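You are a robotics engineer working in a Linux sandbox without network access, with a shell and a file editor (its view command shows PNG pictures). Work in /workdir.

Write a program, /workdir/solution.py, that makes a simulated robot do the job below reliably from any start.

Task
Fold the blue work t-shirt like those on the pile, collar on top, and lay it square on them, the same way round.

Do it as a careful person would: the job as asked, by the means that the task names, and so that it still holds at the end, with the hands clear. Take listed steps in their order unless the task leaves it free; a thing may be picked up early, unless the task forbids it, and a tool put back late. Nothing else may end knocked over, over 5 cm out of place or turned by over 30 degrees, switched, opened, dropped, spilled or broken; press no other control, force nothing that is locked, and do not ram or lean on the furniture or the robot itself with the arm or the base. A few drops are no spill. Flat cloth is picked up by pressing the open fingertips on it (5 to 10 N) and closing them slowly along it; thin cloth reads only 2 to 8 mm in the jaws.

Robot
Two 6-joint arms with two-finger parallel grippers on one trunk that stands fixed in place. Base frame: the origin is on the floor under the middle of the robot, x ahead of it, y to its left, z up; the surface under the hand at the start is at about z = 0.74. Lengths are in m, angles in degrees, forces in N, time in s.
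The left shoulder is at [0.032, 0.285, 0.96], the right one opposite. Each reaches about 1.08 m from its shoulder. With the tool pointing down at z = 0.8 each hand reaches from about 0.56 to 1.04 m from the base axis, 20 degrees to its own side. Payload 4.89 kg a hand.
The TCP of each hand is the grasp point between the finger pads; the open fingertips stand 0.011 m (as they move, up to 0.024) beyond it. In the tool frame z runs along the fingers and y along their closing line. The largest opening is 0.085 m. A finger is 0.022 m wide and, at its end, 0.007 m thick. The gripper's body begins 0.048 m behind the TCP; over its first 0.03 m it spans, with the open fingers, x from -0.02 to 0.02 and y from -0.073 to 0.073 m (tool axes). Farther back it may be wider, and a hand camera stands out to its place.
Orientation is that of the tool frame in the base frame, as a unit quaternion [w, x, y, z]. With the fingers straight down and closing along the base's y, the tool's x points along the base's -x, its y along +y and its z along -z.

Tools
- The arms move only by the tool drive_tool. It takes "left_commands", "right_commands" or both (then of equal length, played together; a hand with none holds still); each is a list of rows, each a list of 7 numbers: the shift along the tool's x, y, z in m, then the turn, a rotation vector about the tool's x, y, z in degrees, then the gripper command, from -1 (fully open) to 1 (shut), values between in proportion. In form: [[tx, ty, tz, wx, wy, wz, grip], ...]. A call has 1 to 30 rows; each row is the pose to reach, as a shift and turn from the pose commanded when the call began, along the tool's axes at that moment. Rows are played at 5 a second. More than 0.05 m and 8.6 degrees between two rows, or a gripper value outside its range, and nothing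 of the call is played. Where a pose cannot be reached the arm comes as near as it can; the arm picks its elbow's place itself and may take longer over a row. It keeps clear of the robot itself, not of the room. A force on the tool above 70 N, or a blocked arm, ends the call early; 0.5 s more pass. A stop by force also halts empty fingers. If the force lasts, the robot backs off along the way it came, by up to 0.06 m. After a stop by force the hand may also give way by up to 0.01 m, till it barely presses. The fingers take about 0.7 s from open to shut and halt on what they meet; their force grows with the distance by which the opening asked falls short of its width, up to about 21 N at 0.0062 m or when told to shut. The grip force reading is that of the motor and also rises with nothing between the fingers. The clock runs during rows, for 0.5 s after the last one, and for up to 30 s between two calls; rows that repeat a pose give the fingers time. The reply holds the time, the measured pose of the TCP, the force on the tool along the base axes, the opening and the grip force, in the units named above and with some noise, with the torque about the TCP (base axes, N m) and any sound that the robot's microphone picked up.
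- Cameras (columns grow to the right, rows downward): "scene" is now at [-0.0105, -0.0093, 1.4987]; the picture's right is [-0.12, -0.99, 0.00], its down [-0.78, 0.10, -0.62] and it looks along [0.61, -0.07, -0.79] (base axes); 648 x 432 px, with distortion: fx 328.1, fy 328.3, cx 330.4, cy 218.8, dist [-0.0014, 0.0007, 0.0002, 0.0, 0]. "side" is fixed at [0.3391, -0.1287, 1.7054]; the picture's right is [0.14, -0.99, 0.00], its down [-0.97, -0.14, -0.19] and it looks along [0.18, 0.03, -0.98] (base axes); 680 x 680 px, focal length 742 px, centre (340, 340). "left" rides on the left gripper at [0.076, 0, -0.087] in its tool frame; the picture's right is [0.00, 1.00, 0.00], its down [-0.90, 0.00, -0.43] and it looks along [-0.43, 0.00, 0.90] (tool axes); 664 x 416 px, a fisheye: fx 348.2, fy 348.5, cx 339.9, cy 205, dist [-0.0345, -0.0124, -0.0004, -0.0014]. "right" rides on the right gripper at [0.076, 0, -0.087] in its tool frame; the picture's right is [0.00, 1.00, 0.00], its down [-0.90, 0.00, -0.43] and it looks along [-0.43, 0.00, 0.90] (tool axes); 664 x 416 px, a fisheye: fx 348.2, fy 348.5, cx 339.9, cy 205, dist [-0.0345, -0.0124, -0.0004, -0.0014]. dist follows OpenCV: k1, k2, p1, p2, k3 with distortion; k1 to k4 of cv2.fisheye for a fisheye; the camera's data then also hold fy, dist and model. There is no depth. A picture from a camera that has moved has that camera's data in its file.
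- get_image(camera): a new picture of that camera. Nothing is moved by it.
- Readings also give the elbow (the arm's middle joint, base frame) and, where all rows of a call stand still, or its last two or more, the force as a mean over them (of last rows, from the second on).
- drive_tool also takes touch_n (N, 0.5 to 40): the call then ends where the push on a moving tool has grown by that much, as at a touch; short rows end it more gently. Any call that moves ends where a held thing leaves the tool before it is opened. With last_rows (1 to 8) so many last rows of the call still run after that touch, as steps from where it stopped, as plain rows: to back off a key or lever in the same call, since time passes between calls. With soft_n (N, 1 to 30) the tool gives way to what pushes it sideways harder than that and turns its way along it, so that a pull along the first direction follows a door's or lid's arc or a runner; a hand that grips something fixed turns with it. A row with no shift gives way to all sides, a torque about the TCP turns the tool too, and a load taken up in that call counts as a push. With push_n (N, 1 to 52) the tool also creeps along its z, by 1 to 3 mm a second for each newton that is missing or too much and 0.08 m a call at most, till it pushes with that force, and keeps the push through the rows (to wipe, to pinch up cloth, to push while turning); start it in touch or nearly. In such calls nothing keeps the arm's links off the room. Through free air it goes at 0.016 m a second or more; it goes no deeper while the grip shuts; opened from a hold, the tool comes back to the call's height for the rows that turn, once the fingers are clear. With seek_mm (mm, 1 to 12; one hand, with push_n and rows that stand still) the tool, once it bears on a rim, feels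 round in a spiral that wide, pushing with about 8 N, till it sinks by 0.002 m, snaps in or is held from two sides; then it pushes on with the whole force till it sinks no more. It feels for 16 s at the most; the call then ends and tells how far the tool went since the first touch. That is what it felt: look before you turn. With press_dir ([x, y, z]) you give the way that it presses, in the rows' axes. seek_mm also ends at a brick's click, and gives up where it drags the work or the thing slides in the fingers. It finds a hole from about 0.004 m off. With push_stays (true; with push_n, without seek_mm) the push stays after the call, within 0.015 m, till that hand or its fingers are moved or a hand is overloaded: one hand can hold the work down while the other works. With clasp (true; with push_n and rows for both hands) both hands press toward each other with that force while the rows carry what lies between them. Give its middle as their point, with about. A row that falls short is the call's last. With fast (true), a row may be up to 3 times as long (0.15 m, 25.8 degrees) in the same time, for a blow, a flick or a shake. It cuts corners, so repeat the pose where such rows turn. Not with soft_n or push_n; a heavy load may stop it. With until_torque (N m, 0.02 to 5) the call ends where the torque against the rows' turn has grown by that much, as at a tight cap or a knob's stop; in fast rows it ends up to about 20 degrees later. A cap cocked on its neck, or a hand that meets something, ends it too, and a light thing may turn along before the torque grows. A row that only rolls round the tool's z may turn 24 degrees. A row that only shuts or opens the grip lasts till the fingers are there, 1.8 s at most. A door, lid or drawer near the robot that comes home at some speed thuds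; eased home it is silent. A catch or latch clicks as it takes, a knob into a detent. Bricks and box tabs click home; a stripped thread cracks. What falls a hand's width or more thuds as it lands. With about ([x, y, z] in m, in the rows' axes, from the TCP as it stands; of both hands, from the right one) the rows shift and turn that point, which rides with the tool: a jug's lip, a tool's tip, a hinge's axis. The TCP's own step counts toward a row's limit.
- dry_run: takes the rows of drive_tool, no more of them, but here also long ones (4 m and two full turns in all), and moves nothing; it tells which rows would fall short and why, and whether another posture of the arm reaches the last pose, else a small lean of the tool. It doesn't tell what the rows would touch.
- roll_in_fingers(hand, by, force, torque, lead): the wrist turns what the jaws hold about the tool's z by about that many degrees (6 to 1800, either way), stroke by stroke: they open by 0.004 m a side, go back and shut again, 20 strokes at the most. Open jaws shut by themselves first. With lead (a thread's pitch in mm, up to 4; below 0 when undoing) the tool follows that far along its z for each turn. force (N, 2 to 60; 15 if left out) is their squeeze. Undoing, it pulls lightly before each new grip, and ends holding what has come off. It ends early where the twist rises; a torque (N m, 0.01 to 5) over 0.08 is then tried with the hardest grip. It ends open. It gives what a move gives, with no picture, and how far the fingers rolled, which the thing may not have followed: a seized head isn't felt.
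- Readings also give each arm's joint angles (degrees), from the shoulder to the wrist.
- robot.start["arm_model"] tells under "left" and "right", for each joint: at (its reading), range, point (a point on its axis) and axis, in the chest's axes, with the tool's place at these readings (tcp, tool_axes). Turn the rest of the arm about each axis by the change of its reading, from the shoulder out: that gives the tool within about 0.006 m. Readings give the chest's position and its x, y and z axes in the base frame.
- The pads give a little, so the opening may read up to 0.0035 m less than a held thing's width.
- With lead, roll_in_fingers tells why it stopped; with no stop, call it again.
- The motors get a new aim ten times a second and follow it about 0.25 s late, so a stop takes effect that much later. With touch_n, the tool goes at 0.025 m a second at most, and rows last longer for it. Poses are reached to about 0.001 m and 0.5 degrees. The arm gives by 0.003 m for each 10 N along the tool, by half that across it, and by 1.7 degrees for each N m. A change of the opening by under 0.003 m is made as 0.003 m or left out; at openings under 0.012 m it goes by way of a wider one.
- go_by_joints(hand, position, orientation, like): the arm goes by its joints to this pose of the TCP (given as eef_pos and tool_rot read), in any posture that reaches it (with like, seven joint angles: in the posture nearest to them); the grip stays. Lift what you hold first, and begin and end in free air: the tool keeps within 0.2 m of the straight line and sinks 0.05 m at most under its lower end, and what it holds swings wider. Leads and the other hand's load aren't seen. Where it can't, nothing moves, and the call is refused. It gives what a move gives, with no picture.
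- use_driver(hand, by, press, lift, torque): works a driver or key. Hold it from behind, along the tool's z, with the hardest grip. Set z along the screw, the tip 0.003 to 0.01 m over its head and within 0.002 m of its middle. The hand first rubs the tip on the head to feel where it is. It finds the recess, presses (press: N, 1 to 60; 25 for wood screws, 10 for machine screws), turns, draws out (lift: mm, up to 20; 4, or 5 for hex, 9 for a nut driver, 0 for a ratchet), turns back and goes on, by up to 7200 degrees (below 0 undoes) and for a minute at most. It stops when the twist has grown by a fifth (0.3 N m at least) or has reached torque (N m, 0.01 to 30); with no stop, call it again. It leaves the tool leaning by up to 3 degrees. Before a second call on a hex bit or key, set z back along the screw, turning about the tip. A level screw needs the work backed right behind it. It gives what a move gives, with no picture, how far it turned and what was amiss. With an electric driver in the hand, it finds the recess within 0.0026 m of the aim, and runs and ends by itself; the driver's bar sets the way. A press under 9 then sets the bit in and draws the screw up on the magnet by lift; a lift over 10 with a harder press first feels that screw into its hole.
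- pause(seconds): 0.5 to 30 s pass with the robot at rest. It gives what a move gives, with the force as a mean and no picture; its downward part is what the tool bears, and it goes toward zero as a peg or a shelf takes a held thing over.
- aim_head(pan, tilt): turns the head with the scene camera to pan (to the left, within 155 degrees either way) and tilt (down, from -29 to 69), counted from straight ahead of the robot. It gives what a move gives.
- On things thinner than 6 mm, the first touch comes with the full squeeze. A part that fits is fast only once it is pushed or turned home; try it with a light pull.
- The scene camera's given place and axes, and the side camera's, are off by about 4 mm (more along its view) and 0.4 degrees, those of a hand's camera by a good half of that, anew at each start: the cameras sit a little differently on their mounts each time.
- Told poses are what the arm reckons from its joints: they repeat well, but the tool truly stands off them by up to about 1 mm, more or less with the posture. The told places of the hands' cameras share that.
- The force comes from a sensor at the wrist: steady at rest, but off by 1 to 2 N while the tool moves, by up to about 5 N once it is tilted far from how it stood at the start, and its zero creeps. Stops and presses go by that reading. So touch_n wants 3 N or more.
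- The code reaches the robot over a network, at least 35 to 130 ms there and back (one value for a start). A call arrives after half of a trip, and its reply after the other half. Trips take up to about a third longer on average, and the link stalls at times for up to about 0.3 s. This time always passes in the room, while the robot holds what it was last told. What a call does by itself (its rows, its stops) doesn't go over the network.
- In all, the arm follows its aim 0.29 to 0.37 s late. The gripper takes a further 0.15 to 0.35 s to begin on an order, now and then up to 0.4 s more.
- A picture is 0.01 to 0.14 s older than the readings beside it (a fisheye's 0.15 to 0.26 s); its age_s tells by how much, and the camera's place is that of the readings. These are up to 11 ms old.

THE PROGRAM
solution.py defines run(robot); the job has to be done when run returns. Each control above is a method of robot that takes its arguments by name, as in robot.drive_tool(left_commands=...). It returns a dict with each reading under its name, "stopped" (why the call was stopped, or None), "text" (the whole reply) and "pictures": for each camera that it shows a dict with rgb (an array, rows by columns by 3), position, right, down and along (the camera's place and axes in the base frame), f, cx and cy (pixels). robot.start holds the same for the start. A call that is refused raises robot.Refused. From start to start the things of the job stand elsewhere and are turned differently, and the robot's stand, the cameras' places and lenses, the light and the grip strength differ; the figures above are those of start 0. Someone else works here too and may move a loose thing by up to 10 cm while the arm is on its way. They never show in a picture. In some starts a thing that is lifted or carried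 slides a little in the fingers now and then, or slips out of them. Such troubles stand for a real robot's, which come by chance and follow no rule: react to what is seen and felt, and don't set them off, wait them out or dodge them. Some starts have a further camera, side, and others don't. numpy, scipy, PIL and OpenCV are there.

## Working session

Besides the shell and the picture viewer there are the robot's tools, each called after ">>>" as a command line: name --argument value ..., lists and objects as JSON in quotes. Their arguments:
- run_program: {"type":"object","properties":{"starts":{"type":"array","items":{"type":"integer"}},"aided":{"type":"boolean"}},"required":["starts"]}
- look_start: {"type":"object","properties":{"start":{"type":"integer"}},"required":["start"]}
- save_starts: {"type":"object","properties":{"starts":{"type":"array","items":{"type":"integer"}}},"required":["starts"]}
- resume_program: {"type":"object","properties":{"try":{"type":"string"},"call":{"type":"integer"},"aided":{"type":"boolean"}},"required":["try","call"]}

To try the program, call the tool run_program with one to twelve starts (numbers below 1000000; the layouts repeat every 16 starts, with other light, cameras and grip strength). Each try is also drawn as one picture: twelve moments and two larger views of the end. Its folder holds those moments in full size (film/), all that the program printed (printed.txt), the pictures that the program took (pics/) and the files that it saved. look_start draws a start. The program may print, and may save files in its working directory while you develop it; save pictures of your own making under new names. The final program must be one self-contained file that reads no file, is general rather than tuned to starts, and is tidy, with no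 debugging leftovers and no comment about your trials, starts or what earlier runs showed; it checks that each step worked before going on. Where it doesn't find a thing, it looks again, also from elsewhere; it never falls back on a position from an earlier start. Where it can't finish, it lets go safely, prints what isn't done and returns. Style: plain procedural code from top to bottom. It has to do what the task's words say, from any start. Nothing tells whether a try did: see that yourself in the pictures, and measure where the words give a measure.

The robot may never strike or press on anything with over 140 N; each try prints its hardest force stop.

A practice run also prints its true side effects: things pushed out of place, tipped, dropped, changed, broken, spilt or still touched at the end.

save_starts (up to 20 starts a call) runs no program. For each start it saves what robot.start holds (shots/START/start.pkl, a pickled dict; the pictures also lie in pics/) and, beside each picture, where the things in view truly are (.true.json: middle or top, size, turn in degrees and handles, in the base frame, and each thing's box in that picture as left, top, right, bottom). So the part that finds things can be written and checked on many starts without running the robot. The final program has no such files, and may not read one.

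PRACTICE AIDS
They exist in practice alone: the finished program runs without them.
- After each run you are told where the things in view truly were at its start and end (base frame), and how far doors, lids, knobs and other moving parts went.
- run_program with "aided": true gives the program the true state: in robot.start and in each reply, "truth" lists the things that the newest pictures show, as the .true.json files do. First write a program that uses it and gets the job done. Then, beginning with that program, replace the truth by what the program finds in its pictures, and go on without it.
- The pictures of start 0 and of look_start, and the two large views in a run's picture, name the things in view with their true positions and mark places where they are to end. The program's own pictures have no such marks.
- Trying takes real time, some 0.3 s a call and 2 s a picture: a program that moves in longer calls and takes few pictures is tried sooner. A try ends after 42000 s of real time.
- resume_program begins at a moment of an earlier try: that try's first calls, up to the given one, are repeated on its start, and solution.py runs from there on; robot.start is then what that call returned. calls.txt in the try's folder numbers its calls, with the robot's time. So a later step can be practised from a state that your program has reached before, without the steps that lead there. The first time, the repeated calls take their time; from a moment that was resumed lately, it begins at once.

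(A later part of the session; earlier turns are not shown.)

View /workdir/v/m1.png

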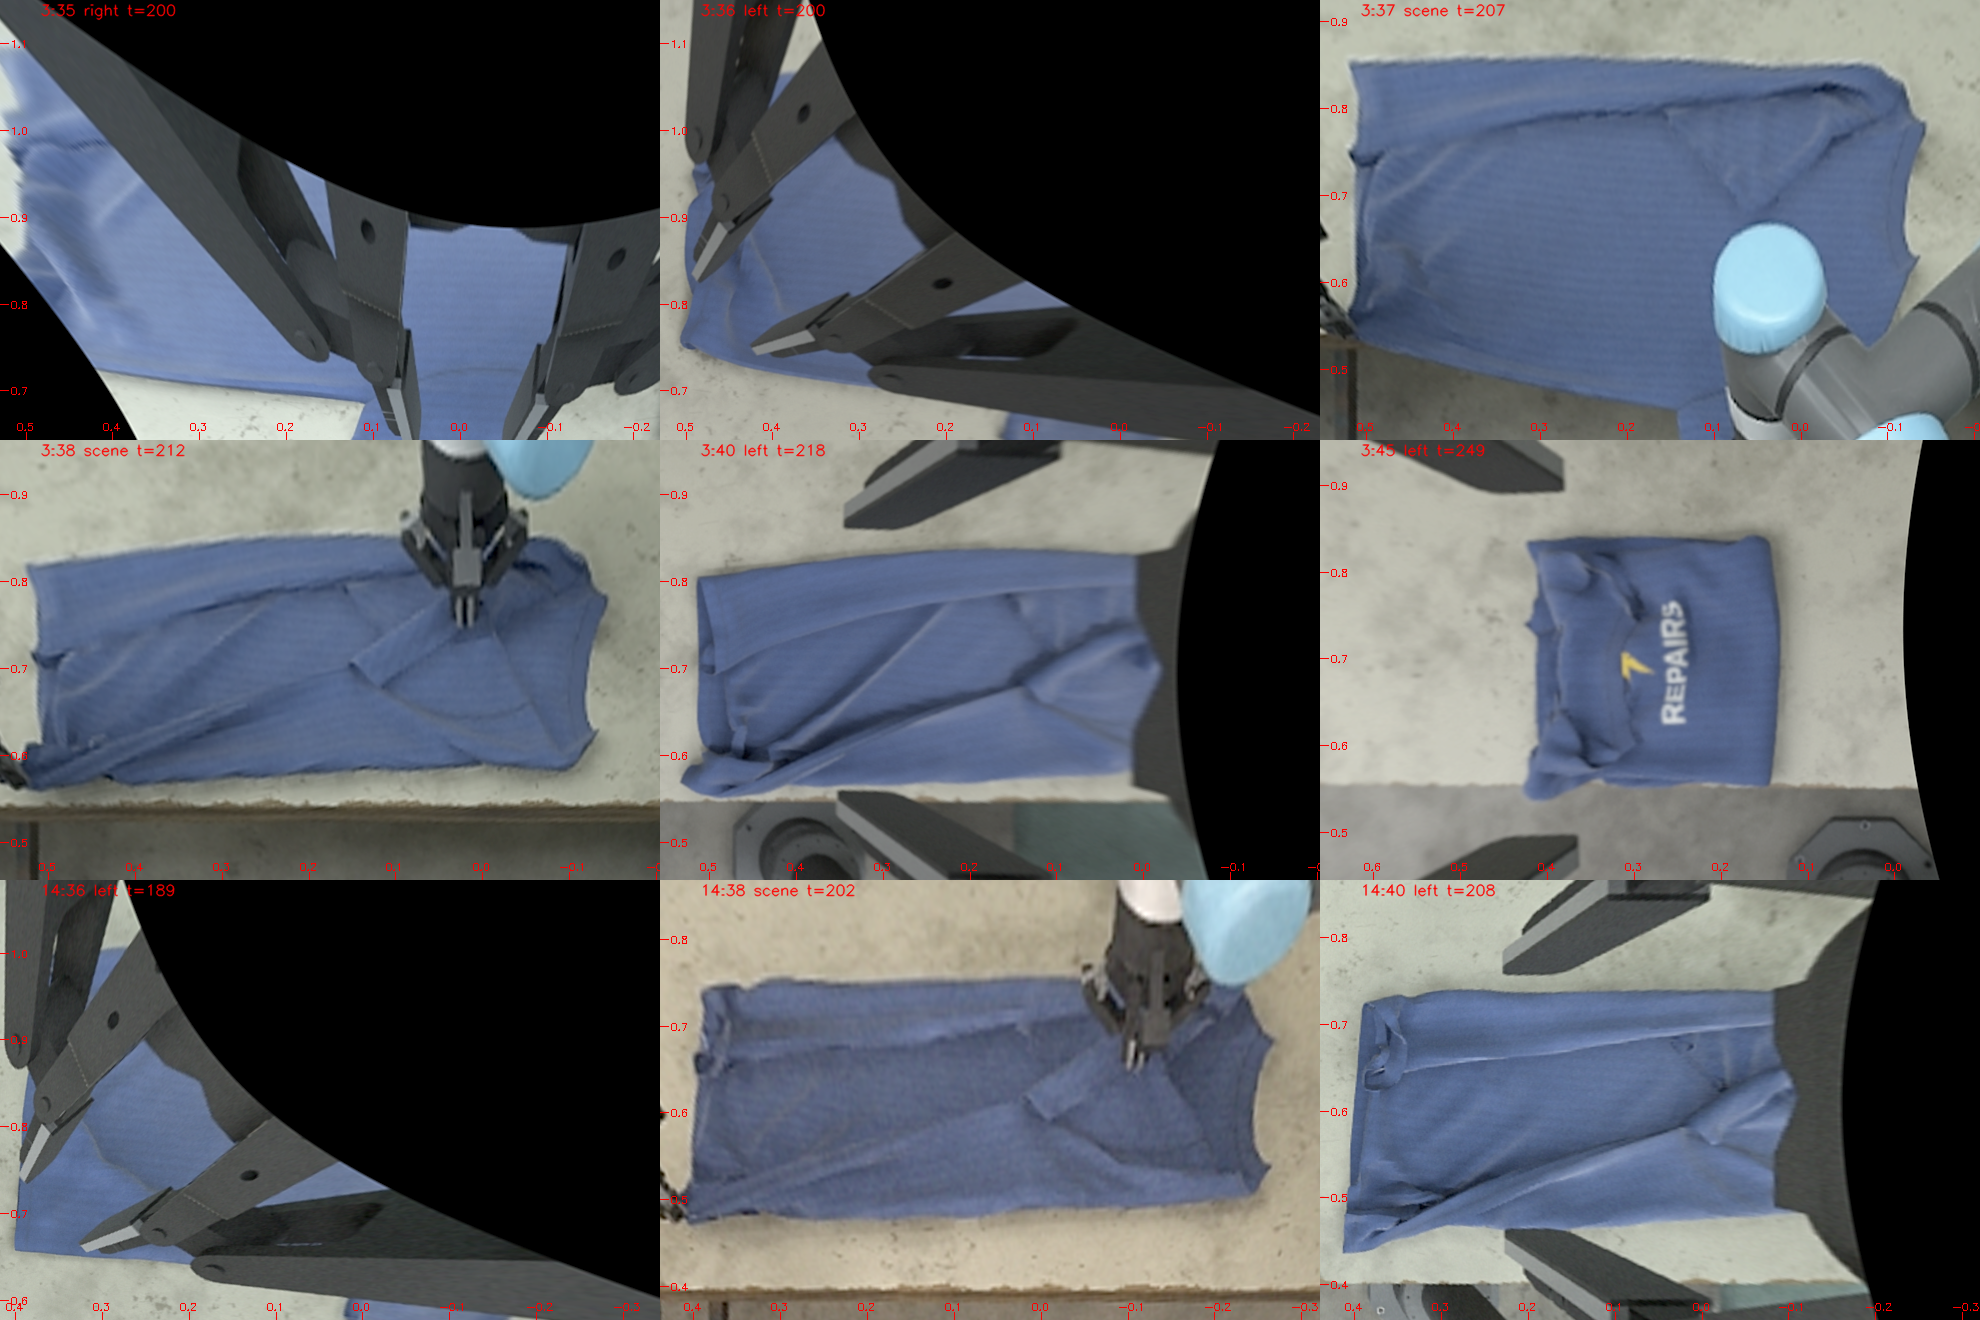

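View /workdir/v/m0.png

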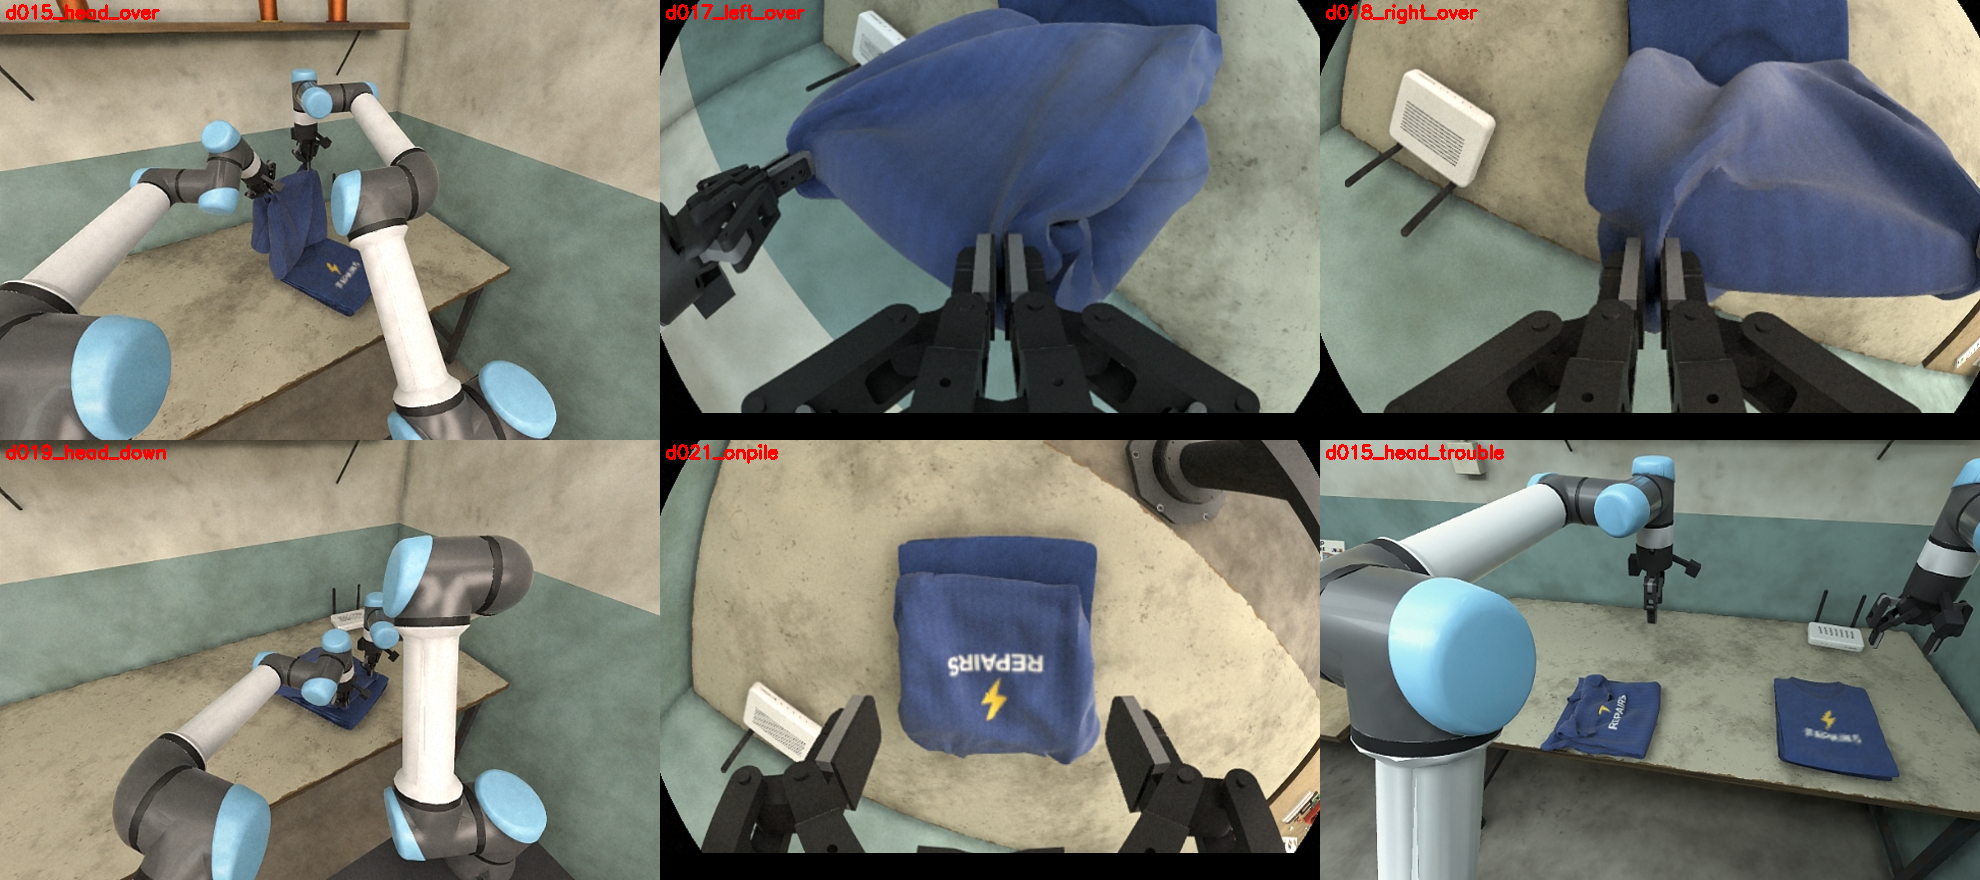

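```bash
cd /workdir && wc -l dev/*.py && cat dev/core.py
```

```text
  394 dev/core.py
    9 dev/e1.py
   17 dev/e2.py
   19 dev/e3.py
   32 dev/e4.py
   33 dev/e5.py
   68 dev/e6.py
  204 dev/e7.py
   45 dev/e8.py
   37 dev/e9.py
  298 dev/fold.py
  161 dev/grip.py
  357 dev/lib.py
  100 dev/shape.py
  257 dev/spread.py
   80 dev/survey.py
 2111 total
import time, pickle  #dbg
from itertools import product

import numpy as np
import cv2
from scipy import ndimage
from scipy.spatial.transform import Rotation

HANDS = ("left", "right")
OTHER = {"left": "right", "right": "left"}
OUT = {"left": 1.0, "right": -1.0}
UP = np.array([0.0, 0.0, 1.0])
TABLE = 0.74
UPPER, FORE, OFFSET, WRIST, TOOL = 0.425, 0.392, 0.127, 0.1, 0.242
FOOT = {"left": np.array([0.06, 0.42, 0.96]), "right": np.array([0.06, -0.42, 0.96])}
CELL = 0.003
GRID = np.stack(np.meshgrid(np.arange(0.1, 1.6, CELL), np.arange(-1.4, 1.3, CELL), indexing="ij"), -1)
S = {}


class Trouble(Exception):
    pass


def note(*a):  #dbg
    with open("log.txt", "a") as f:  #dbg
        print(*[np.round(x, 3).tolist() if isinstance(x, (np.ndarray, float)) else x for x in a], file=f)  #dbg


def save(name, im):  #dbg
    S["n"] = S.get("n", 0) + 1  #dbg
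    cv2.imwrite(f"d{S['n']:03d}_{name}.png", im)  #dbg


# ---------------------------------------------------------------- geometry

def unit(v):
    v = np.asarray(v, float)
    return v / (np.linalg.norm(v) + 1e-12)


def heading(deg):
    return np.array([np.cos(np.radians(deg)), np.sin(np.radians(deg))])


def bearing(v):
    return float(np.degrees(np.arctan2(v[1], v[0])))


def wrap(deg, period=360.0):
    return (deg + period / 2) % period - period / 2


def leftward(v):
    return np.array([-v[1], v[0]])


def at(xy, z):
    return np.array([xy[0], xy[1], z])


def turned(axis, deg):
    return Rotation.from_rotvec(unit(axis) * np.radians(deg)).as_matrix()


def down(yaw=0.0, tilt=0.0):
    """Tool pointing down, jaws closing across the heading yaw, fingers tilted toward that heading."""
    return turned(UP, yaw) @ turned([0, -1, 0], tilt) @ np.diag([-1.0, 1.0, -1.0])


def posture(hand, p, R):
    """Joint places of an arm for a tool pose; span is the distance from shoulder to wrist."""
    wrist = np.asarray(p) - TOOL * R[:, 2]
    d = wrist - FOOT[hand]
    pan = np.arctan2(d[1], d[0]) + OUT[hand] * np.arcsin(OFFSET / max(np.hypot(d[0], d[1]), OFFSET))
    ahead = np.array([np.cos(pan), np.sin(pan), 0.0])
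    across = np.cross(UP, ahead)
    link = unit(np.cross(R[:, 2], across))
    cuff = wrist - WRIST * link
    r, h = (cuff - FOOT[hand]) @ ahead, cuff[2] - FOOT[hand][2]
    span = np.hypot(r, h)
    rise = np.arctan2(h, r) + np.arccos(np.clip((UPPER ** 2 + span ** 2 - FORE ** 2) / (2 * UPPER * span), -1, 1))
    roll = np.degrees(np.arctan2(-R[:, 0] @ np.cross(link, R[:, 2]), -R[:, 0] @ link))
    return {"span": span, "roll": roll, "wrist": wrist, "cuff": cuff, "inward": -OUT[hand] * across,
            "elbow": FOOT[hand] + UPPER * (np.cos(rise) * ahead + np.sin(rise) * UP)}


def reaches(hand, p, R, floor=TABLE, most=0.803):
    a = posture(hand, p, R)
    if not (0.175 <= a["span"] <= most and abs(a["roll"]) < 168):
        return False
    bench = S["bench"]
    for end, radius in [(end, r) for *ends, r in limbs(hand, p, R, 0.045)[4:10] for end in ends]:
        if (end[2] - radius < floor + 0.006 or end[0] + radius > bench.get("back", 9) - 0.02
                or end[1] - radius < bench.get("right", -9) or np.hypot(end[0], end[1]) - radius < 0.08):
            return False
    return True


def leaned(hand, p, R, limit=90, floor=TABLE, wish=0):
    """R leaned away from the arm's foot just as far as it takes to reach p; None where p is out of reach."""
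    axis = np.cross(at(np.asarray(p) - FOOT[hand], 0), UP)
    for angle in sorted(range(-30, limit + 1, 2), key=lambda a: abs(a - wish)):
        if reaches(hand, p, turned(axis, angle) @ R, floor):
            return turned(axis, angle) @ R
    return None


def fingertip(width):
    """How far the fingertips stand beyond the TCP at this opening."""
    return np.sqrt(0.0572 ** 2 - (width / 2 - 0.0049) ** 2) - 0.0326


def limbs(hand, p, R, width):
    """The arm as capsules (end, end, radius), the four of the fingers first."""
    a = posture(hand, p, R)
    side, foot, elbow, cuff = a["inward"], FOOT[hand], a["elbow"], a["cuff"]
    half, z = width / 2, R[:, 2]
    parts = []
    for y in (R[:, 1], -R[:, 1]):
        parts += [(p + y * (half + 0.004) + z * (fingertip(width) - 0.006), p + y * (half + 0.008) - z * 0.02, 0.015),
                  (p + y * (half + 0.015) - z * 0.03, p + y * (half / 2 + 0.03) - z * 0.08, 0.024)]
    return parts + [(p - z * 0.07, p - z * 0.1, 0.035), (p - z * 0.095, p - z * 0.095 + R[:, 0] * 0.08, 0.026),
                    (a["wrist"] - z * 0.02, p - z * 0.09, 0.052), (cuff, a["wrist"], 0.06),
                    (cuff - side * OFFSET, cuff + side * 0.02, 0.058), (elbow, cuff - side * OFFSET, 0.058),
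                    (elbow + side * 0.16, elbow, 0.075), (foot + side * 0.138, elbow + side * 0.131, 0.066),
                    (foot, foot + side * 0.17, 0.075), (foot - UP * 0.15, foot, 0.08)]


def beads(parts):
    """Capsules as rows of spheres: x, y, z, radius."""
    return np.array([[*(a + (b - a) * s), r] for a, b, r in parts
                     for s in np.linspace(0, 1, int(np.linalg.norm(b - a) / (0.6 * r)) + 2)])


def gap(a, b):
    return float((np.linalg.norm(a[:, None, :3] - b[None, :, :3], axis=-1) - a[:, None, 3] - b[None, :, 3]).min())


def clearance(poses, width=0.045):  #dbg
    return gap(*(beads(limbs(h, *poses[h][:2], width)) for h in HANDS))  #dbg


def best_pair(options, width, rising=()):
    """Of each hand's options (cost, place, turn) the cheapest two that keep the arms apart, also with some hands raised, or None."""
    arms = {}
    for pair in sorted(product(*(range(len(options[h])) for h in HANDS)), key=lambda ks: sum(options[h][k][0] for h, k in zip(HANDS, ks))):
        for h, k in zip(HANDS, pair):
            if (h, k) not in arms:
                _, p, R = options[h][k]
                arms[h, k] = [beads(limbs(h, p + UP * up * (h in rising), R, width)) for up in (0.0, 0.09)]
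        if all(gap(*both) > 0.02 for both in zip(*(arms[key] for key in zip(HANDS, pair)))):
            return {h: options[h][k][1:] for h, k in zip(HANDS, pair)}
    return None


# ---------------------------------------------------------------- motion

def pose(hand):
    w, x, y, z = S["now"][hand + "_tool_rot"]
    return np.array(S["now"][hand + "_eef_pos"], float), Rotation.from_quat([x, y, z, w]).as_matrix()


def yaw_of(R):
    return bearing(R[:, 1]) - 90


def fingertips(hand):
    p, R = pose(hand)
    return p + R[:, 2] * fingertip(0.0)


def opening(hand):
    return S["now"][hand + "_grip_width"]


def holds(hand):
    return S["jaw"][hand] == 0 and opening(hand) > 0.0012


def take(reply):
    if "left_eef_pos" in reply:
        S["now"] = reply
    return reply


def play(paths, **options):
    """Play rows of (position, rotation, opening) for one or both hands; returns why it stopped, if it did."""
    count = len(next(iter(paths.values())))
    for first in range(0, count, 30):
        commands = {}
        for hand, path in paths.items():
            p0, R0 = pose(hand)
            commands[hand + "_commands"], last = [], np.zeros(3)
            for p, R, S["jaw"][hand] in path[first:first + 30]:
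                spin = Rotation.from_matrix(R0.T @ R).as_rotvec(degrees=True)
                last = spin - 360 * unit(spin) * (np.linalg.norm(spin - last) > 180)
                commands[hand + "_commands"].append([float(v) for v in (*R0.T @ (p - p0), *last, np.clip(1 - 2 * S["jaw"][hand] / 0.085, -1, 1))])
        t0 = time.time()  #dbg
        r = take(S["robot"].drive_tool(**commands, **options))
        extra = [l for l in r["text"].split("\n") if l and not l.startswith(("left_", "right_", "time_s", "chest", "head", "left joints", "right joints", "truth"))]  #dbg
        if extra: note("   >>", " / ".join(extra)[:300])  #dbg
        note(f"t={r['time_s']:.1f} n={min(30, count - first)} real={time.time() - t0:.0f}", *[f"| {h[0]} {np.round(r[h+'_eef_pos'],3)} F{r[h+'_wrist_force']} w={r[h+'_grip_width']}" for h in HANDS])  #dbg
        if r["stopped"]:
            return r["stopped"]
        if any(np.linalg.norm(pose(h)[0] - paths[h][first:first + 30][-1][0]) > 0.015 for h in paths):
            return "fell short"
    return None


def rows(ways, step):
    """Rows from the present poses through waypoints (position, rotation[, opening]), the hands in step."""
    last = {h: pose(h) for h in ways}
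    width = dict(S["jaw"])
    paths = {h: [] for h in ways}
    for k in range(len(next(iter(ways.values())))):
        legs, count = {}, 1
        for h, way in ways.items():
            (p0, R0), (p, R) = last[h], way[k][:2]
            width[h] = way[k][2] if len(way[k]) > 2 else width[h]
            spin = Rotation.from_matrix(R0.T @ R).as_rotvec()
            rolls = [posture(h, p0 + (p - p0) * s, R0 @ Rotation.from_rotvec(spin * s).as_matrix())["roll"] for s in (0, 0.5, 1)]
            if abs(rolls[1] - (rolls[0] + rolls[2]) / 2) > 130:
                spin -= 2 * np.pi * unit(spin)
            count = max(count, int(np.ceil(max(np.linalg.norm(p - p0) / step, np.degrees(np.linalg.norm(spin)) / max(7.8, 170 * step)))))
            legs[h], last[h] = (p0, R0, p, spin), (p, R)
        for h, (p0, R0, p, spin) in legs.items():
            paths[h] += [(p0 + (p - p0) * s, R0 @ Rotation.from_rotvec(spin * s).as_matrix(), width[h])
                         for s in np.arange(1, count + 1) / count]
    return paths


def move(ways, step=0.045, rest=0, **options):
    """Go through the waypoints in rows of this length and wait there for some rows; returns why it stopped, if it did."""
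    paths = {h: path + path[-1:] * rest for h, path in rows(ways, step).items()}
    why = play(paths, **options, **({"fast": True} if step > 0.046 else {}))
    if why in ("fell short",) or (why and "left the tool" in why):
        why = play(rows({h: way[-1:] for h, way in ways.items()}, min(step, 0.045)), **options)
    return why


def spot(hand, p, yaw=0.0, wish=0):
    """A pose at p with the tool as upright as the arm's reach allows, drawn in where p is too far."""
    p = np.asarray(p, float)
    for _ in range(60):
        R = leaned(hand, p, down(yaw), wish=wish)
        if R is not None:
            return p, R
        p = p + 0.01 * unit(FOOT[hand] + [0.45, 0, 0] - p)
    raise Trouble("a place is out of reach")


def carrying(tips, yaws, floor=TABLE):
    """Poses that bring both shut hands' fingertips to these points, leaned no more than reach and room ask for, or None."""
    options = {}
    for h in HANDS:
        inward = np.cross(tips[OTHER[h]] - tips[h], UP)
        turns = [leaned(h, tips[h] + 0.015 * UP, turned(inward, tilt) @ down(yaws[h]), 80 - tilt, floor) for tilt in (0, 15, 30, 45)]
        options[h] = [(R[2, 2], tips[h] - R[:, 2] * fingertip(0.0), R) for R in turns if R is not None]
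    return best_pair(options, 0.01)


def carry(stations, step=0.045, rest=0):
    """Take both hands through a list of poses; returns whether they got there and still hold the cloth."""
    if any(poses is None for poses in stations):
        raise Trouble("a place is out of reach")
    return not move({h: [poses[h] for poses in stations] for h in HANDS}, step, rest) and all(holds(h) for h in HANDS)


def set_jaws(hands, width):
    return play({h: [(*pose(h), width)] for h in hands})


# ---------------------------------------------------------------- pictures

def project(pic, points):
    d = (points - np.asarray(pic["position"])).astype(np.float32)
    x, y, z = (d @ np.asarray(pic[k], np.float32) for k in ("right", "down", "along"))
    k = pic.get("dist")
    if pic.get("model") == "fisheye":
        r = np.hypot(x, y) + 1e-9
        t = np.arctan2(r, z)
        s = t * np.polyval([k[3], k[2], k[1], k[0], 1], t * t) / r
        u, v, ok = x * s, y * s, t < 0.98
    else:
        u, v = x / np.maximum(z, 0.02), y / np.maximum(z, 0.02)
        r2 = u * u + v * v
        ok = (z > 0.02) & (r2 < 4)
        if k is not None:
            s = np.polyval([k[4], k[1], k[0], 1], r2)
            u, v = u * s + 2 * k[2] * u * v + k[3] * (r2 + 2 * u * u), v * s + k[2] * (r2 + 2 * v * v) + 2 * k[3] * u * v
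    u, v = u * pic["f"] + pic["cx"], v * pic.get("fy", pic["f"]) + pic["cy"]
    height, width = pic["rgb"].shape[:2]
    return u, v, ok & (u >= 1) & (v >= 1) & (u <= width - 2) & (v <= height - 2)


def rays(pic, u, v):
    x, y = (u - pic["cx"]) / pic["f"], (v - pic["cy"]) / pic.get("fy", pic["f"])
    z = np.ones_like(x)
    if pic.get("model") == "fisheye":
        k, t = pic["dist"], np.linspace(0, 1.4, 200)
        r = np.hypot(x, y) + 1e-9
        t = np.interp(r, t * np.polyval([k[3], k[2], k[1], k[0], 1], t * t), t)
        x, y, z = x / r * np.sin(t), y / r * np.sin(t), np.cos(t)
    d = np.stack([x, y, z], -1) @ np.array([pic["right"], pic["down"], pic["along"]])
    return d / np.linalg.norm(d, axis=-1, keepdims=True)


def behind_arms(pic, camera):
    """The pixels that show the robot's own arms."""
    height, width = pic["rgb"].shape[:2]
    d = rays(pic, *np.meshgrid(np.arange(1.5, width, 4), np.arange(1.5, height, 4))).astype(np.float32)
    hit = np.zeros(d.shape[:2], bool)
    for hand in HANDS:
        parts = limbs(hand, *pose(hand), opening(hand))
        for bead in beads(parts[:5] if hand == camera else parts):
            c = (bead[:3] - pic["position"]).astype(np.float32)
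            hit |= d @ c > np.sqrt(max(c @ c - bead[3] ** 2, 0))
    return cv2.resize(hit.astype(np.uint8), (width, height), interpolation=cv2.INTER_NEAREST) > 0


def picture(camera, reply=None):
    """A picture with its blue cloth, the yellow and white of the print on it, and the arms marked."""
    reply = reply or take(S["robot"].get_image(camera=camera))
    for t in reply.get("truth", []):  #dbg
        if t["name"].startswith("blue"): S["truth"] = t; note("   truth", camera, t.get("own_corners"), t.get("neck"), t.get("lies_open"), t.get("top_z"))  #dbg
    S["piletruth"] = [(t["centre"], t["yaw"] + 90) for t in reply.get("truth", []) if t["name"].startswith("folded")]  #dbg
    pic = dict(reply["pictures"][camera])
    tone = np.log(cv2.GaussianBlur(pic["rgb"].astype(np.float32), (0, 0), 0.9) + 4)
    blue, green = tone[..., 2] - tone[..., 1], tone[..., 1] - tone[..., 0]
    cloth = ((blue - 0.6 * green > 0.08) & (blue > 0.11)).astype(np.uint8)
    pic["arms"] = behind_arms(pic, camera).astype(np.uint8)
    pic["cloth"] = ndimage.binary_fill_holes(cv2.morphologyEx(cloth, cv2.MORPH_OPEN, np.ones((3, 3), np.uint8))).astype(np.uint8)
    if camera != "side": S["pk"] = S.get("pk", 0) + 1; pickle.dump({"now": {k: v for k, v in S["now"].items() if k not in ("pictures", "truth", "text")}, "camera": camera, "pile": S["pile"], "bench": S["bench"], "truth": S.get("truth"), "pos": pic["position"]}, open(f"p{S['pk']:03d}_{camera}.pkl", "wb")); note("   pic", S["pk"], camera)  #dbg
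    pic["tone"] = np.stack([tone[..., 1], green, blue], -1)
    return pic


def head_picture(point):
    d = np.asarray(point, float) - S["eye"]
    tilt = np.clip(np.degrees(np.arctan2(-d[2], np.hypot(d[0], d[1]))), -25, 68)
    if np.hypot(bearing(d) - S["gaze"][0], tilt - S["gaze"][1]) > 4:
        S["gaze"] = (bearing(d), float(tilt))
        take(S["robot"].aim_head(pan=S["gaze"][0], tilt=S["gaze"][1]))
    return picture("scene")


def level(xy, z):
    return np.concatenate([xy, np.full(xy.shape[:-1] + (1,), z)], -1)


def lookup(pic, points):
    """For a sheet of points in the room: where the picture shows cloth, where it shows anything, and the tones."""
    u, v, ok = project(pic, points)
    u, v = u.astype(np.float32), v.astype(np.float32)
    seen = ok & (cv2.remap(pic["arms"] * 255, u, v, cv2.INTER_LINEAR) == 0)
    cloth = seen & (cv2.remap(pic["cloth"] * 255, u, v, cv2.INTER_LINEAR) > 127)
    return cloth, seen, cv2.remap(pic["tone"], u, v, cv2.INTER_LINEAR)


def blobs(mask, least):
    """The filled patches of a mask with at least so many cells, largest first."""
    labels, count = ndimage.label(ndimage.binary_fill_holes(mask))
    sizes = np.bincount(labels.ravel(), minlength=count + 1)
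    return [labels == k for k in np.argsort(-sizes) if k and sizes[k] >= least]


def grown(mask, cells):
    return cv2.dilate(mask.astype(np.uint8), cv2.getStructuringElement(cv2.MORPH_ELLIPSE, (2 * cells + 1,) * 2)) > 0


def cell_of(xy):
    return tuple(np.clip(np.round((np.asarray(xy)[:2] - GRID[0, 0]) / CELL).astype(int), 0, np.array(GRID.shape[:2]) - 1))


def begin(robot):
    S.clear()
    S.update(robot=robot, now=robot.start, gaze=(999.0, 999.0), bench={}, pile=None)
    S["jaw"] = {h: opening(h) if opening(h) > 0.015 else 0.0 for h in HANDS}
    S["eye"] = np.array([-0.03, 0.0, 1.48])


def topview(name, pic, marks=(), lines=(), z=TABLE + 0.004, other=None):  #dbg
    im, best = np.zeros(GRID.shape[:2] + (3,), "u1"), np.full(GRID.shape[:2], 99.0)  #dbg
    for q in [pic] + [other] * (other is not None):  #dbg
        u, v, ok = project(q, level(GRID, z))  #dbg
        u[~ok] = -9  #dbg
        cost = np.linalg.norm(level(GRID, z) - q["position"], axis=-1) + 100 * ~ok + 5 * cv2.remap(q["arms"], u.astype("f4"), v.astype("f4"), cv2.INTER_NEAREST)  #dbg
        im[cost < best] = cv2.remap(q["rgb"][..., ::-1].copy(), u.astype("f4"), v.astype("f4"), cv2.INTER_LINEAR)[cost < best]  #dbg
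        best = np.minimum(best, cost)  #dbg
    for m in marks: cv2.circle(im, tuple(int(x) for x in cell_of(m)[::-1]), 3, (0, 0, 255), 1)  #dbg
    for l in lines: cv2.polylines(im, [np.array([cell_of(m)[::-1] for m in l], np.int32)], True, (0, 255, 255), 1)  #dbg
    save(name, im[:400, 130:830][::-1, ::-1])  #dbg
```

```bash
cd /workdir && cat dev/shape.py dev/survey.py
```

```text
# ---------------------------------------------------------------- the shirt's shape

# Half of the flat shirt's outline from the middle of the neck to the middle of the hem: across, down from the top.
PATTERN = np.array([(0, 0.018), (0.025, 0.016), (0.05, 0.01), (0.072, 0), (0.21, 0.064), (0.372, 0.155), (0.3, 0.277),
                    (0.24, 0.262), (0.238, 0.675), (0, 0.675)])
HALF_BODY, LENGTH = PATTERN[-2]
FOLDED_WIDTH, FOLDED_LENGTH, PILE_TOP = 0.286, 0.372, TABLE + 0.04


def along_line(corners, gap):
    """Evenly spaced points on a chain of straight lines."""
    run = np.concatenate([[0], np.cumsum(np.linalg.norm(np.diff(corners, axis=0), axis=1))])
    s = np.linspace(0, run[-1], int(run[-1] / gap) + 1)
    return np.stack([np.interp(s, run, corners[:, k]) for k in (0, 1)], -1)


def both_halves(points):  #dbg
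    return np.concatenate([points[::-1] * [-1, 1], points])  #dbg


def placed(points, fit):
    """Pattern points on the bench for a fit (x, y of the top's middle, bearing toward the hem)."""
    points, toward = np.asarray(points, float), heading(fit[2])
    return np.asarray(fit[:2]) + points[..., :1] * leftward(toward) + points[..., 1:] * toward


def outline(shirt):
    contour = max(cv2.findContours(shirt.astype(np.uint8), cv2.RETR_EXTERNAL, cv2.CHAIN_APPROX_NONE)[0], key=len)[:, 0]
    points = ndimage.gaussian_filter1d(GRID[contour[:, 1], contour[:, 0]], 1.0, axis=0, mode="wrap")
    return along_line(np.concatenate([points, points[:1]]), 0.004)[:-1]


def bends(edge, reach=5):
    """The angle by which the outline turns at each point, positive at outer corners."""
    before, after = edge - np.roll(edge, reach, 0), np.roll(edge, -reach, 0) - edge
    return np.degrees(np.arctan2(before[:, 0] * after[:, 1] - before[:, 1] * after[:, 0], (before * after).sum(1)))


def match_collar(shirt, seen, guess, across):
    """The fit, near a guess, at which this stretch of the top edge lies on the outline, and how far it is off."""
    edge = (shirt ^ grown(shirt, 1)) & ~grown(~seen, 1)
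    depth = (ndimage.distance_transform_edt(~edge) * np.where(shirt, 1, -1) - 0.5) * CELL
    line = along_line(np.concatenate([PATTERN[5:0:-1] * [-1, 1], PATTERN[:6]]), 0.008)
    line = line[(line[:, 0] > across[0]) & (line[:, 0] < across[1])]
    points, wanted = np.concatenate([line, line + [0, 0.012]]), np.repeat([0, 0.011], len(line))
    best = np.array(guess, float)
    for reach, step, turn in ((0.11, 0.005, 4.0), (0.006, 0.001, 0.5)):
        shifts = np.stack(np.meshgrid(*[np.arange(-reach, reach + 1e-6, step)] * 2), -1).reshape(-1, 2)
        found = []
        for angle in best[2] + turn * np.arange(-8, 9):
            cells = (placed(points, [*best[:2], angle]) + shifts[:, None] - GRID[0, 0]) / CELL
            miss = np.minimum(np.abs(ndimage.map_coordinates(depth, cells.transpose(2, 0, 1), order=1, cval=-1) - wanted), 0.01).mean(1)
            found.append((miss.min(), *(best[:2] + shifts[miss.argmin()]), angle))
        error, *best = min(found)
    return np.array(best), error


def top_edge(across):
    return float(np.interp(abs(across), *PATTERN[:6].T))


def print_on(cloth, seen, tone):
    """The cells of the light print within a patch of cloth."""
    inner = ~grown(~cloth, 3) & seen
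    return inner & (tone[..., 0] > np.median(tone[..., 0][cloth]) + 0.55)


def edge_scan(pic, starts, way, z=TABLE + 0.004, reach=0.2):
    """Where lines from these points along way leave the cloth; lines that the picture does not settle are dropped."""
    steps = np.arange(0, reach + 0.03, 0.001)
    cloth, seen, _ = lookup(pic, level(starts[:, None] + steps[:, None] * way, z))
    bare = ndimage.minimum_filter1d(seen, 11, axis=1, origin=-5) & ndimage.minimum_filter1d(~cloth, 31, axis=1, origin=-15)
    ends = bare.argmax(1)
    good = bare.any(1) & (ends > 3) & cloth[np.arange(len(starts)), ends - 2]
    return (starts + steps[ends, None] * way)[good]


def edge_line(points, way):
    """A straight line through most of these points, running along way: (point, direction)."""
    if len(points) < 4:
        raise Trouble("an edge of the cloth is not in sight")
    s, d = points @ way, points @ leftward(way)
    i, j = np.triu_indices(len(s), len(s) // 3)
    slope = np.median((d[j] - d[i]) / (s[j] - s[i]))
    return way * s.mean() + leftward(way) * np.median(d - slope * (s - s.mean())), unit(way + slope * leftward(way))


def hem_line(pic, fit, start, end):
    toward = heading(fit[2])
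    return edge_line(edge_scan(pic, placed(between([start, LENGTH - 0.1], [end, LENGTH - 0.1], 20), fit), toward), leftward(toward))


def crossing(first, second):
    return first[0] + first[1] * np.linalg.solve(np.column_stack([first[1], -second[1]]), second[0] - first[0])[0]


def between(a, b, count=12):
    return np.linspace(a, b, count)


# ---------------------------------------------------------------- the bench and what is on it

def bench_edges(pic, seed):
    """Note the first straight colour edges in each direction from a point on the bench."""
    cloth, seen, tone = lookup(pic, level(GRID, TABLE))
    tone = cv2.GaussianBlur(tone * np.float32([1, 4, 2]), (0, 0), 1)
    tone[grown(cloth | ~seen, 7)] = np.nan
    i, j = cell_of(seed)
    for name, axis, way in (("front", 0, -1), ("back", 0, 1), ("right", 1, -1), ("left", 1, 1)):
        band = tone[:, max(j - 100, 0):j + 100] if axis == 0 else tone[max(i - 50, 0):i + 130].transpose(1, 0, 2)
        jumps = np.linalg.norm(band[6:] - band[:-6], axis=-1)
        strong = np.nan_to_num(jumps) > 0.22
        valid = np.isfinite(jumps).sum(1)
        edge = (valid > 30) & (strong.sum(1) > 0.6 * valid)
        order = np.arange((i, j)[axis], len(jumps)) if way > 0 else np.arange((i, j)[axis] - 6, -1, -1)
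        blind = np.cumsum(valid[order] <= 30) * CELL
        found = order[edge[order] & (blind < 0.03)]
        if len(found):
            value = GRID[0, 0, axis] + (found[0] + 3 + 2 * way) * CELL
            S["bench"][name] = (min if way > 0 else max)(value, S["bench"].get(name, value))


def box_of(points):
    """Middle, long axis, length and width of the smallest rectangle round some points."""
    middle, size, angle = cv2.minAreaRect(np.asarray(points, np.float32))
    return np.array(middle, float), heading(angle + (90 if size[0] < size[1] else 0)), max(size), min(size)


def pile_fit(patch, views):
    """The pile's middle and the bearing of its collar end, toward which the yellow of the print lies from the white."""
    middle, axis = box_of(GRID[patch])[:2]
    _, seen, tone = max(views, key=lambda v: print_on(patch, *v[1:]).sum() if (v[1] & patch).sum() > 0.7 * patch.sum() else 0)
    light = print_on(patch, seen, tone)
    if light.sum() < 20:
        raise Trouble("the print on the pile is not in sight")
    blue = tone[..., 2][light]
    lead = -np.mean((blue - blue.mean()) * (GRID[light] @ axis))
    note("lead", lead, light.sum())  #dbg
    return np.array([*middle, bearing(axis * np.sign(lead))])


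def park(hand):
    """A pose beside the work from which the arm hides little of the bench."""
    y = 0.62 if hand == "left" else -0.4
    return (*spot(hand, [0.42, y, 1.05]), 0.045)


def survey():
    """Find the bench's edges, the pile and the loose shirt; returns the place of the shirt."""
    pics = [picture(c, S["robot"].start) for c in ("scene", "left", "right") if c in S["robot"].start["pictures"]]
    scenes = pics[:1]
    ways = {"left": [park("left")], "right": [(*spot("right", [0.5, -0.3, 1.2]), 0.045)]}
    for attempt in range(6):
        move(ways)
        scenes += [head_picture([0.7, y, TABLE]) for y in (0.4, -0.35)]
        pics += scenes[-2:] + [picture("right")]
        views = [lookup(pic, level(GRID, TABLE + 0.02)) for pic in pics]
        seen = np.any([v[1] for v in views], 0)
        cloth = seen & np.all([v[0] | ~v[1] for v in views], 0)
        found = blobs(cloth, 0.004 / CELL ** 2)
        whole = [b for b in found if (grown(b, 3) & ~seen).sum() < 60 and b.sum() * CELL ** 2 > 0.02]
        fill = [b.sum() * CELL ** 2 / np.prod(box_of(GRID[b])[2:]) for b in whole]
        note("survey", [(np.round(GRID[b].mean(0), 3).tolist(), round(b.sum() * CELL ** 2, 3)) for b in found], np.array(fill))  #dbg
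        if len(whole) >= 2 and max(fill) > 0.85:
            S["pile"] = pile_fit(whole.pop(int(np.argmax(fill))), views)
            heap = GRID[whole[0]].mean(0)
            for pic in scenes:
                bench_edges(pic, heap)
            note("pile", S["pile"], "bench", {k: round(float(v), 3) for k, v in S["bench"].items()})  #dbg
            if {"front", "back", "left"} <= set(S["bench"]):
                return heap
        unseen = [grown(b, 3) & ~seen for b in found]
        unseen = [GRID[u].mean(0) for u in unseen if u.sum() >= 60]
        goal = unseen[0] if unseen else np.array([0.55, (-0.6, 0.0)[attempt % 2]])
        ways = {"right": [spot("right", at(goal + [0.05, 0], 1.15))], "left": [spot("left", [0.55, (0.3, 0.7)[attempt % 2], 1.1])]}
        if attempt == 2:
            pics = []
    raise Trouble("the shirt, the pile and the bench were not all found")
```

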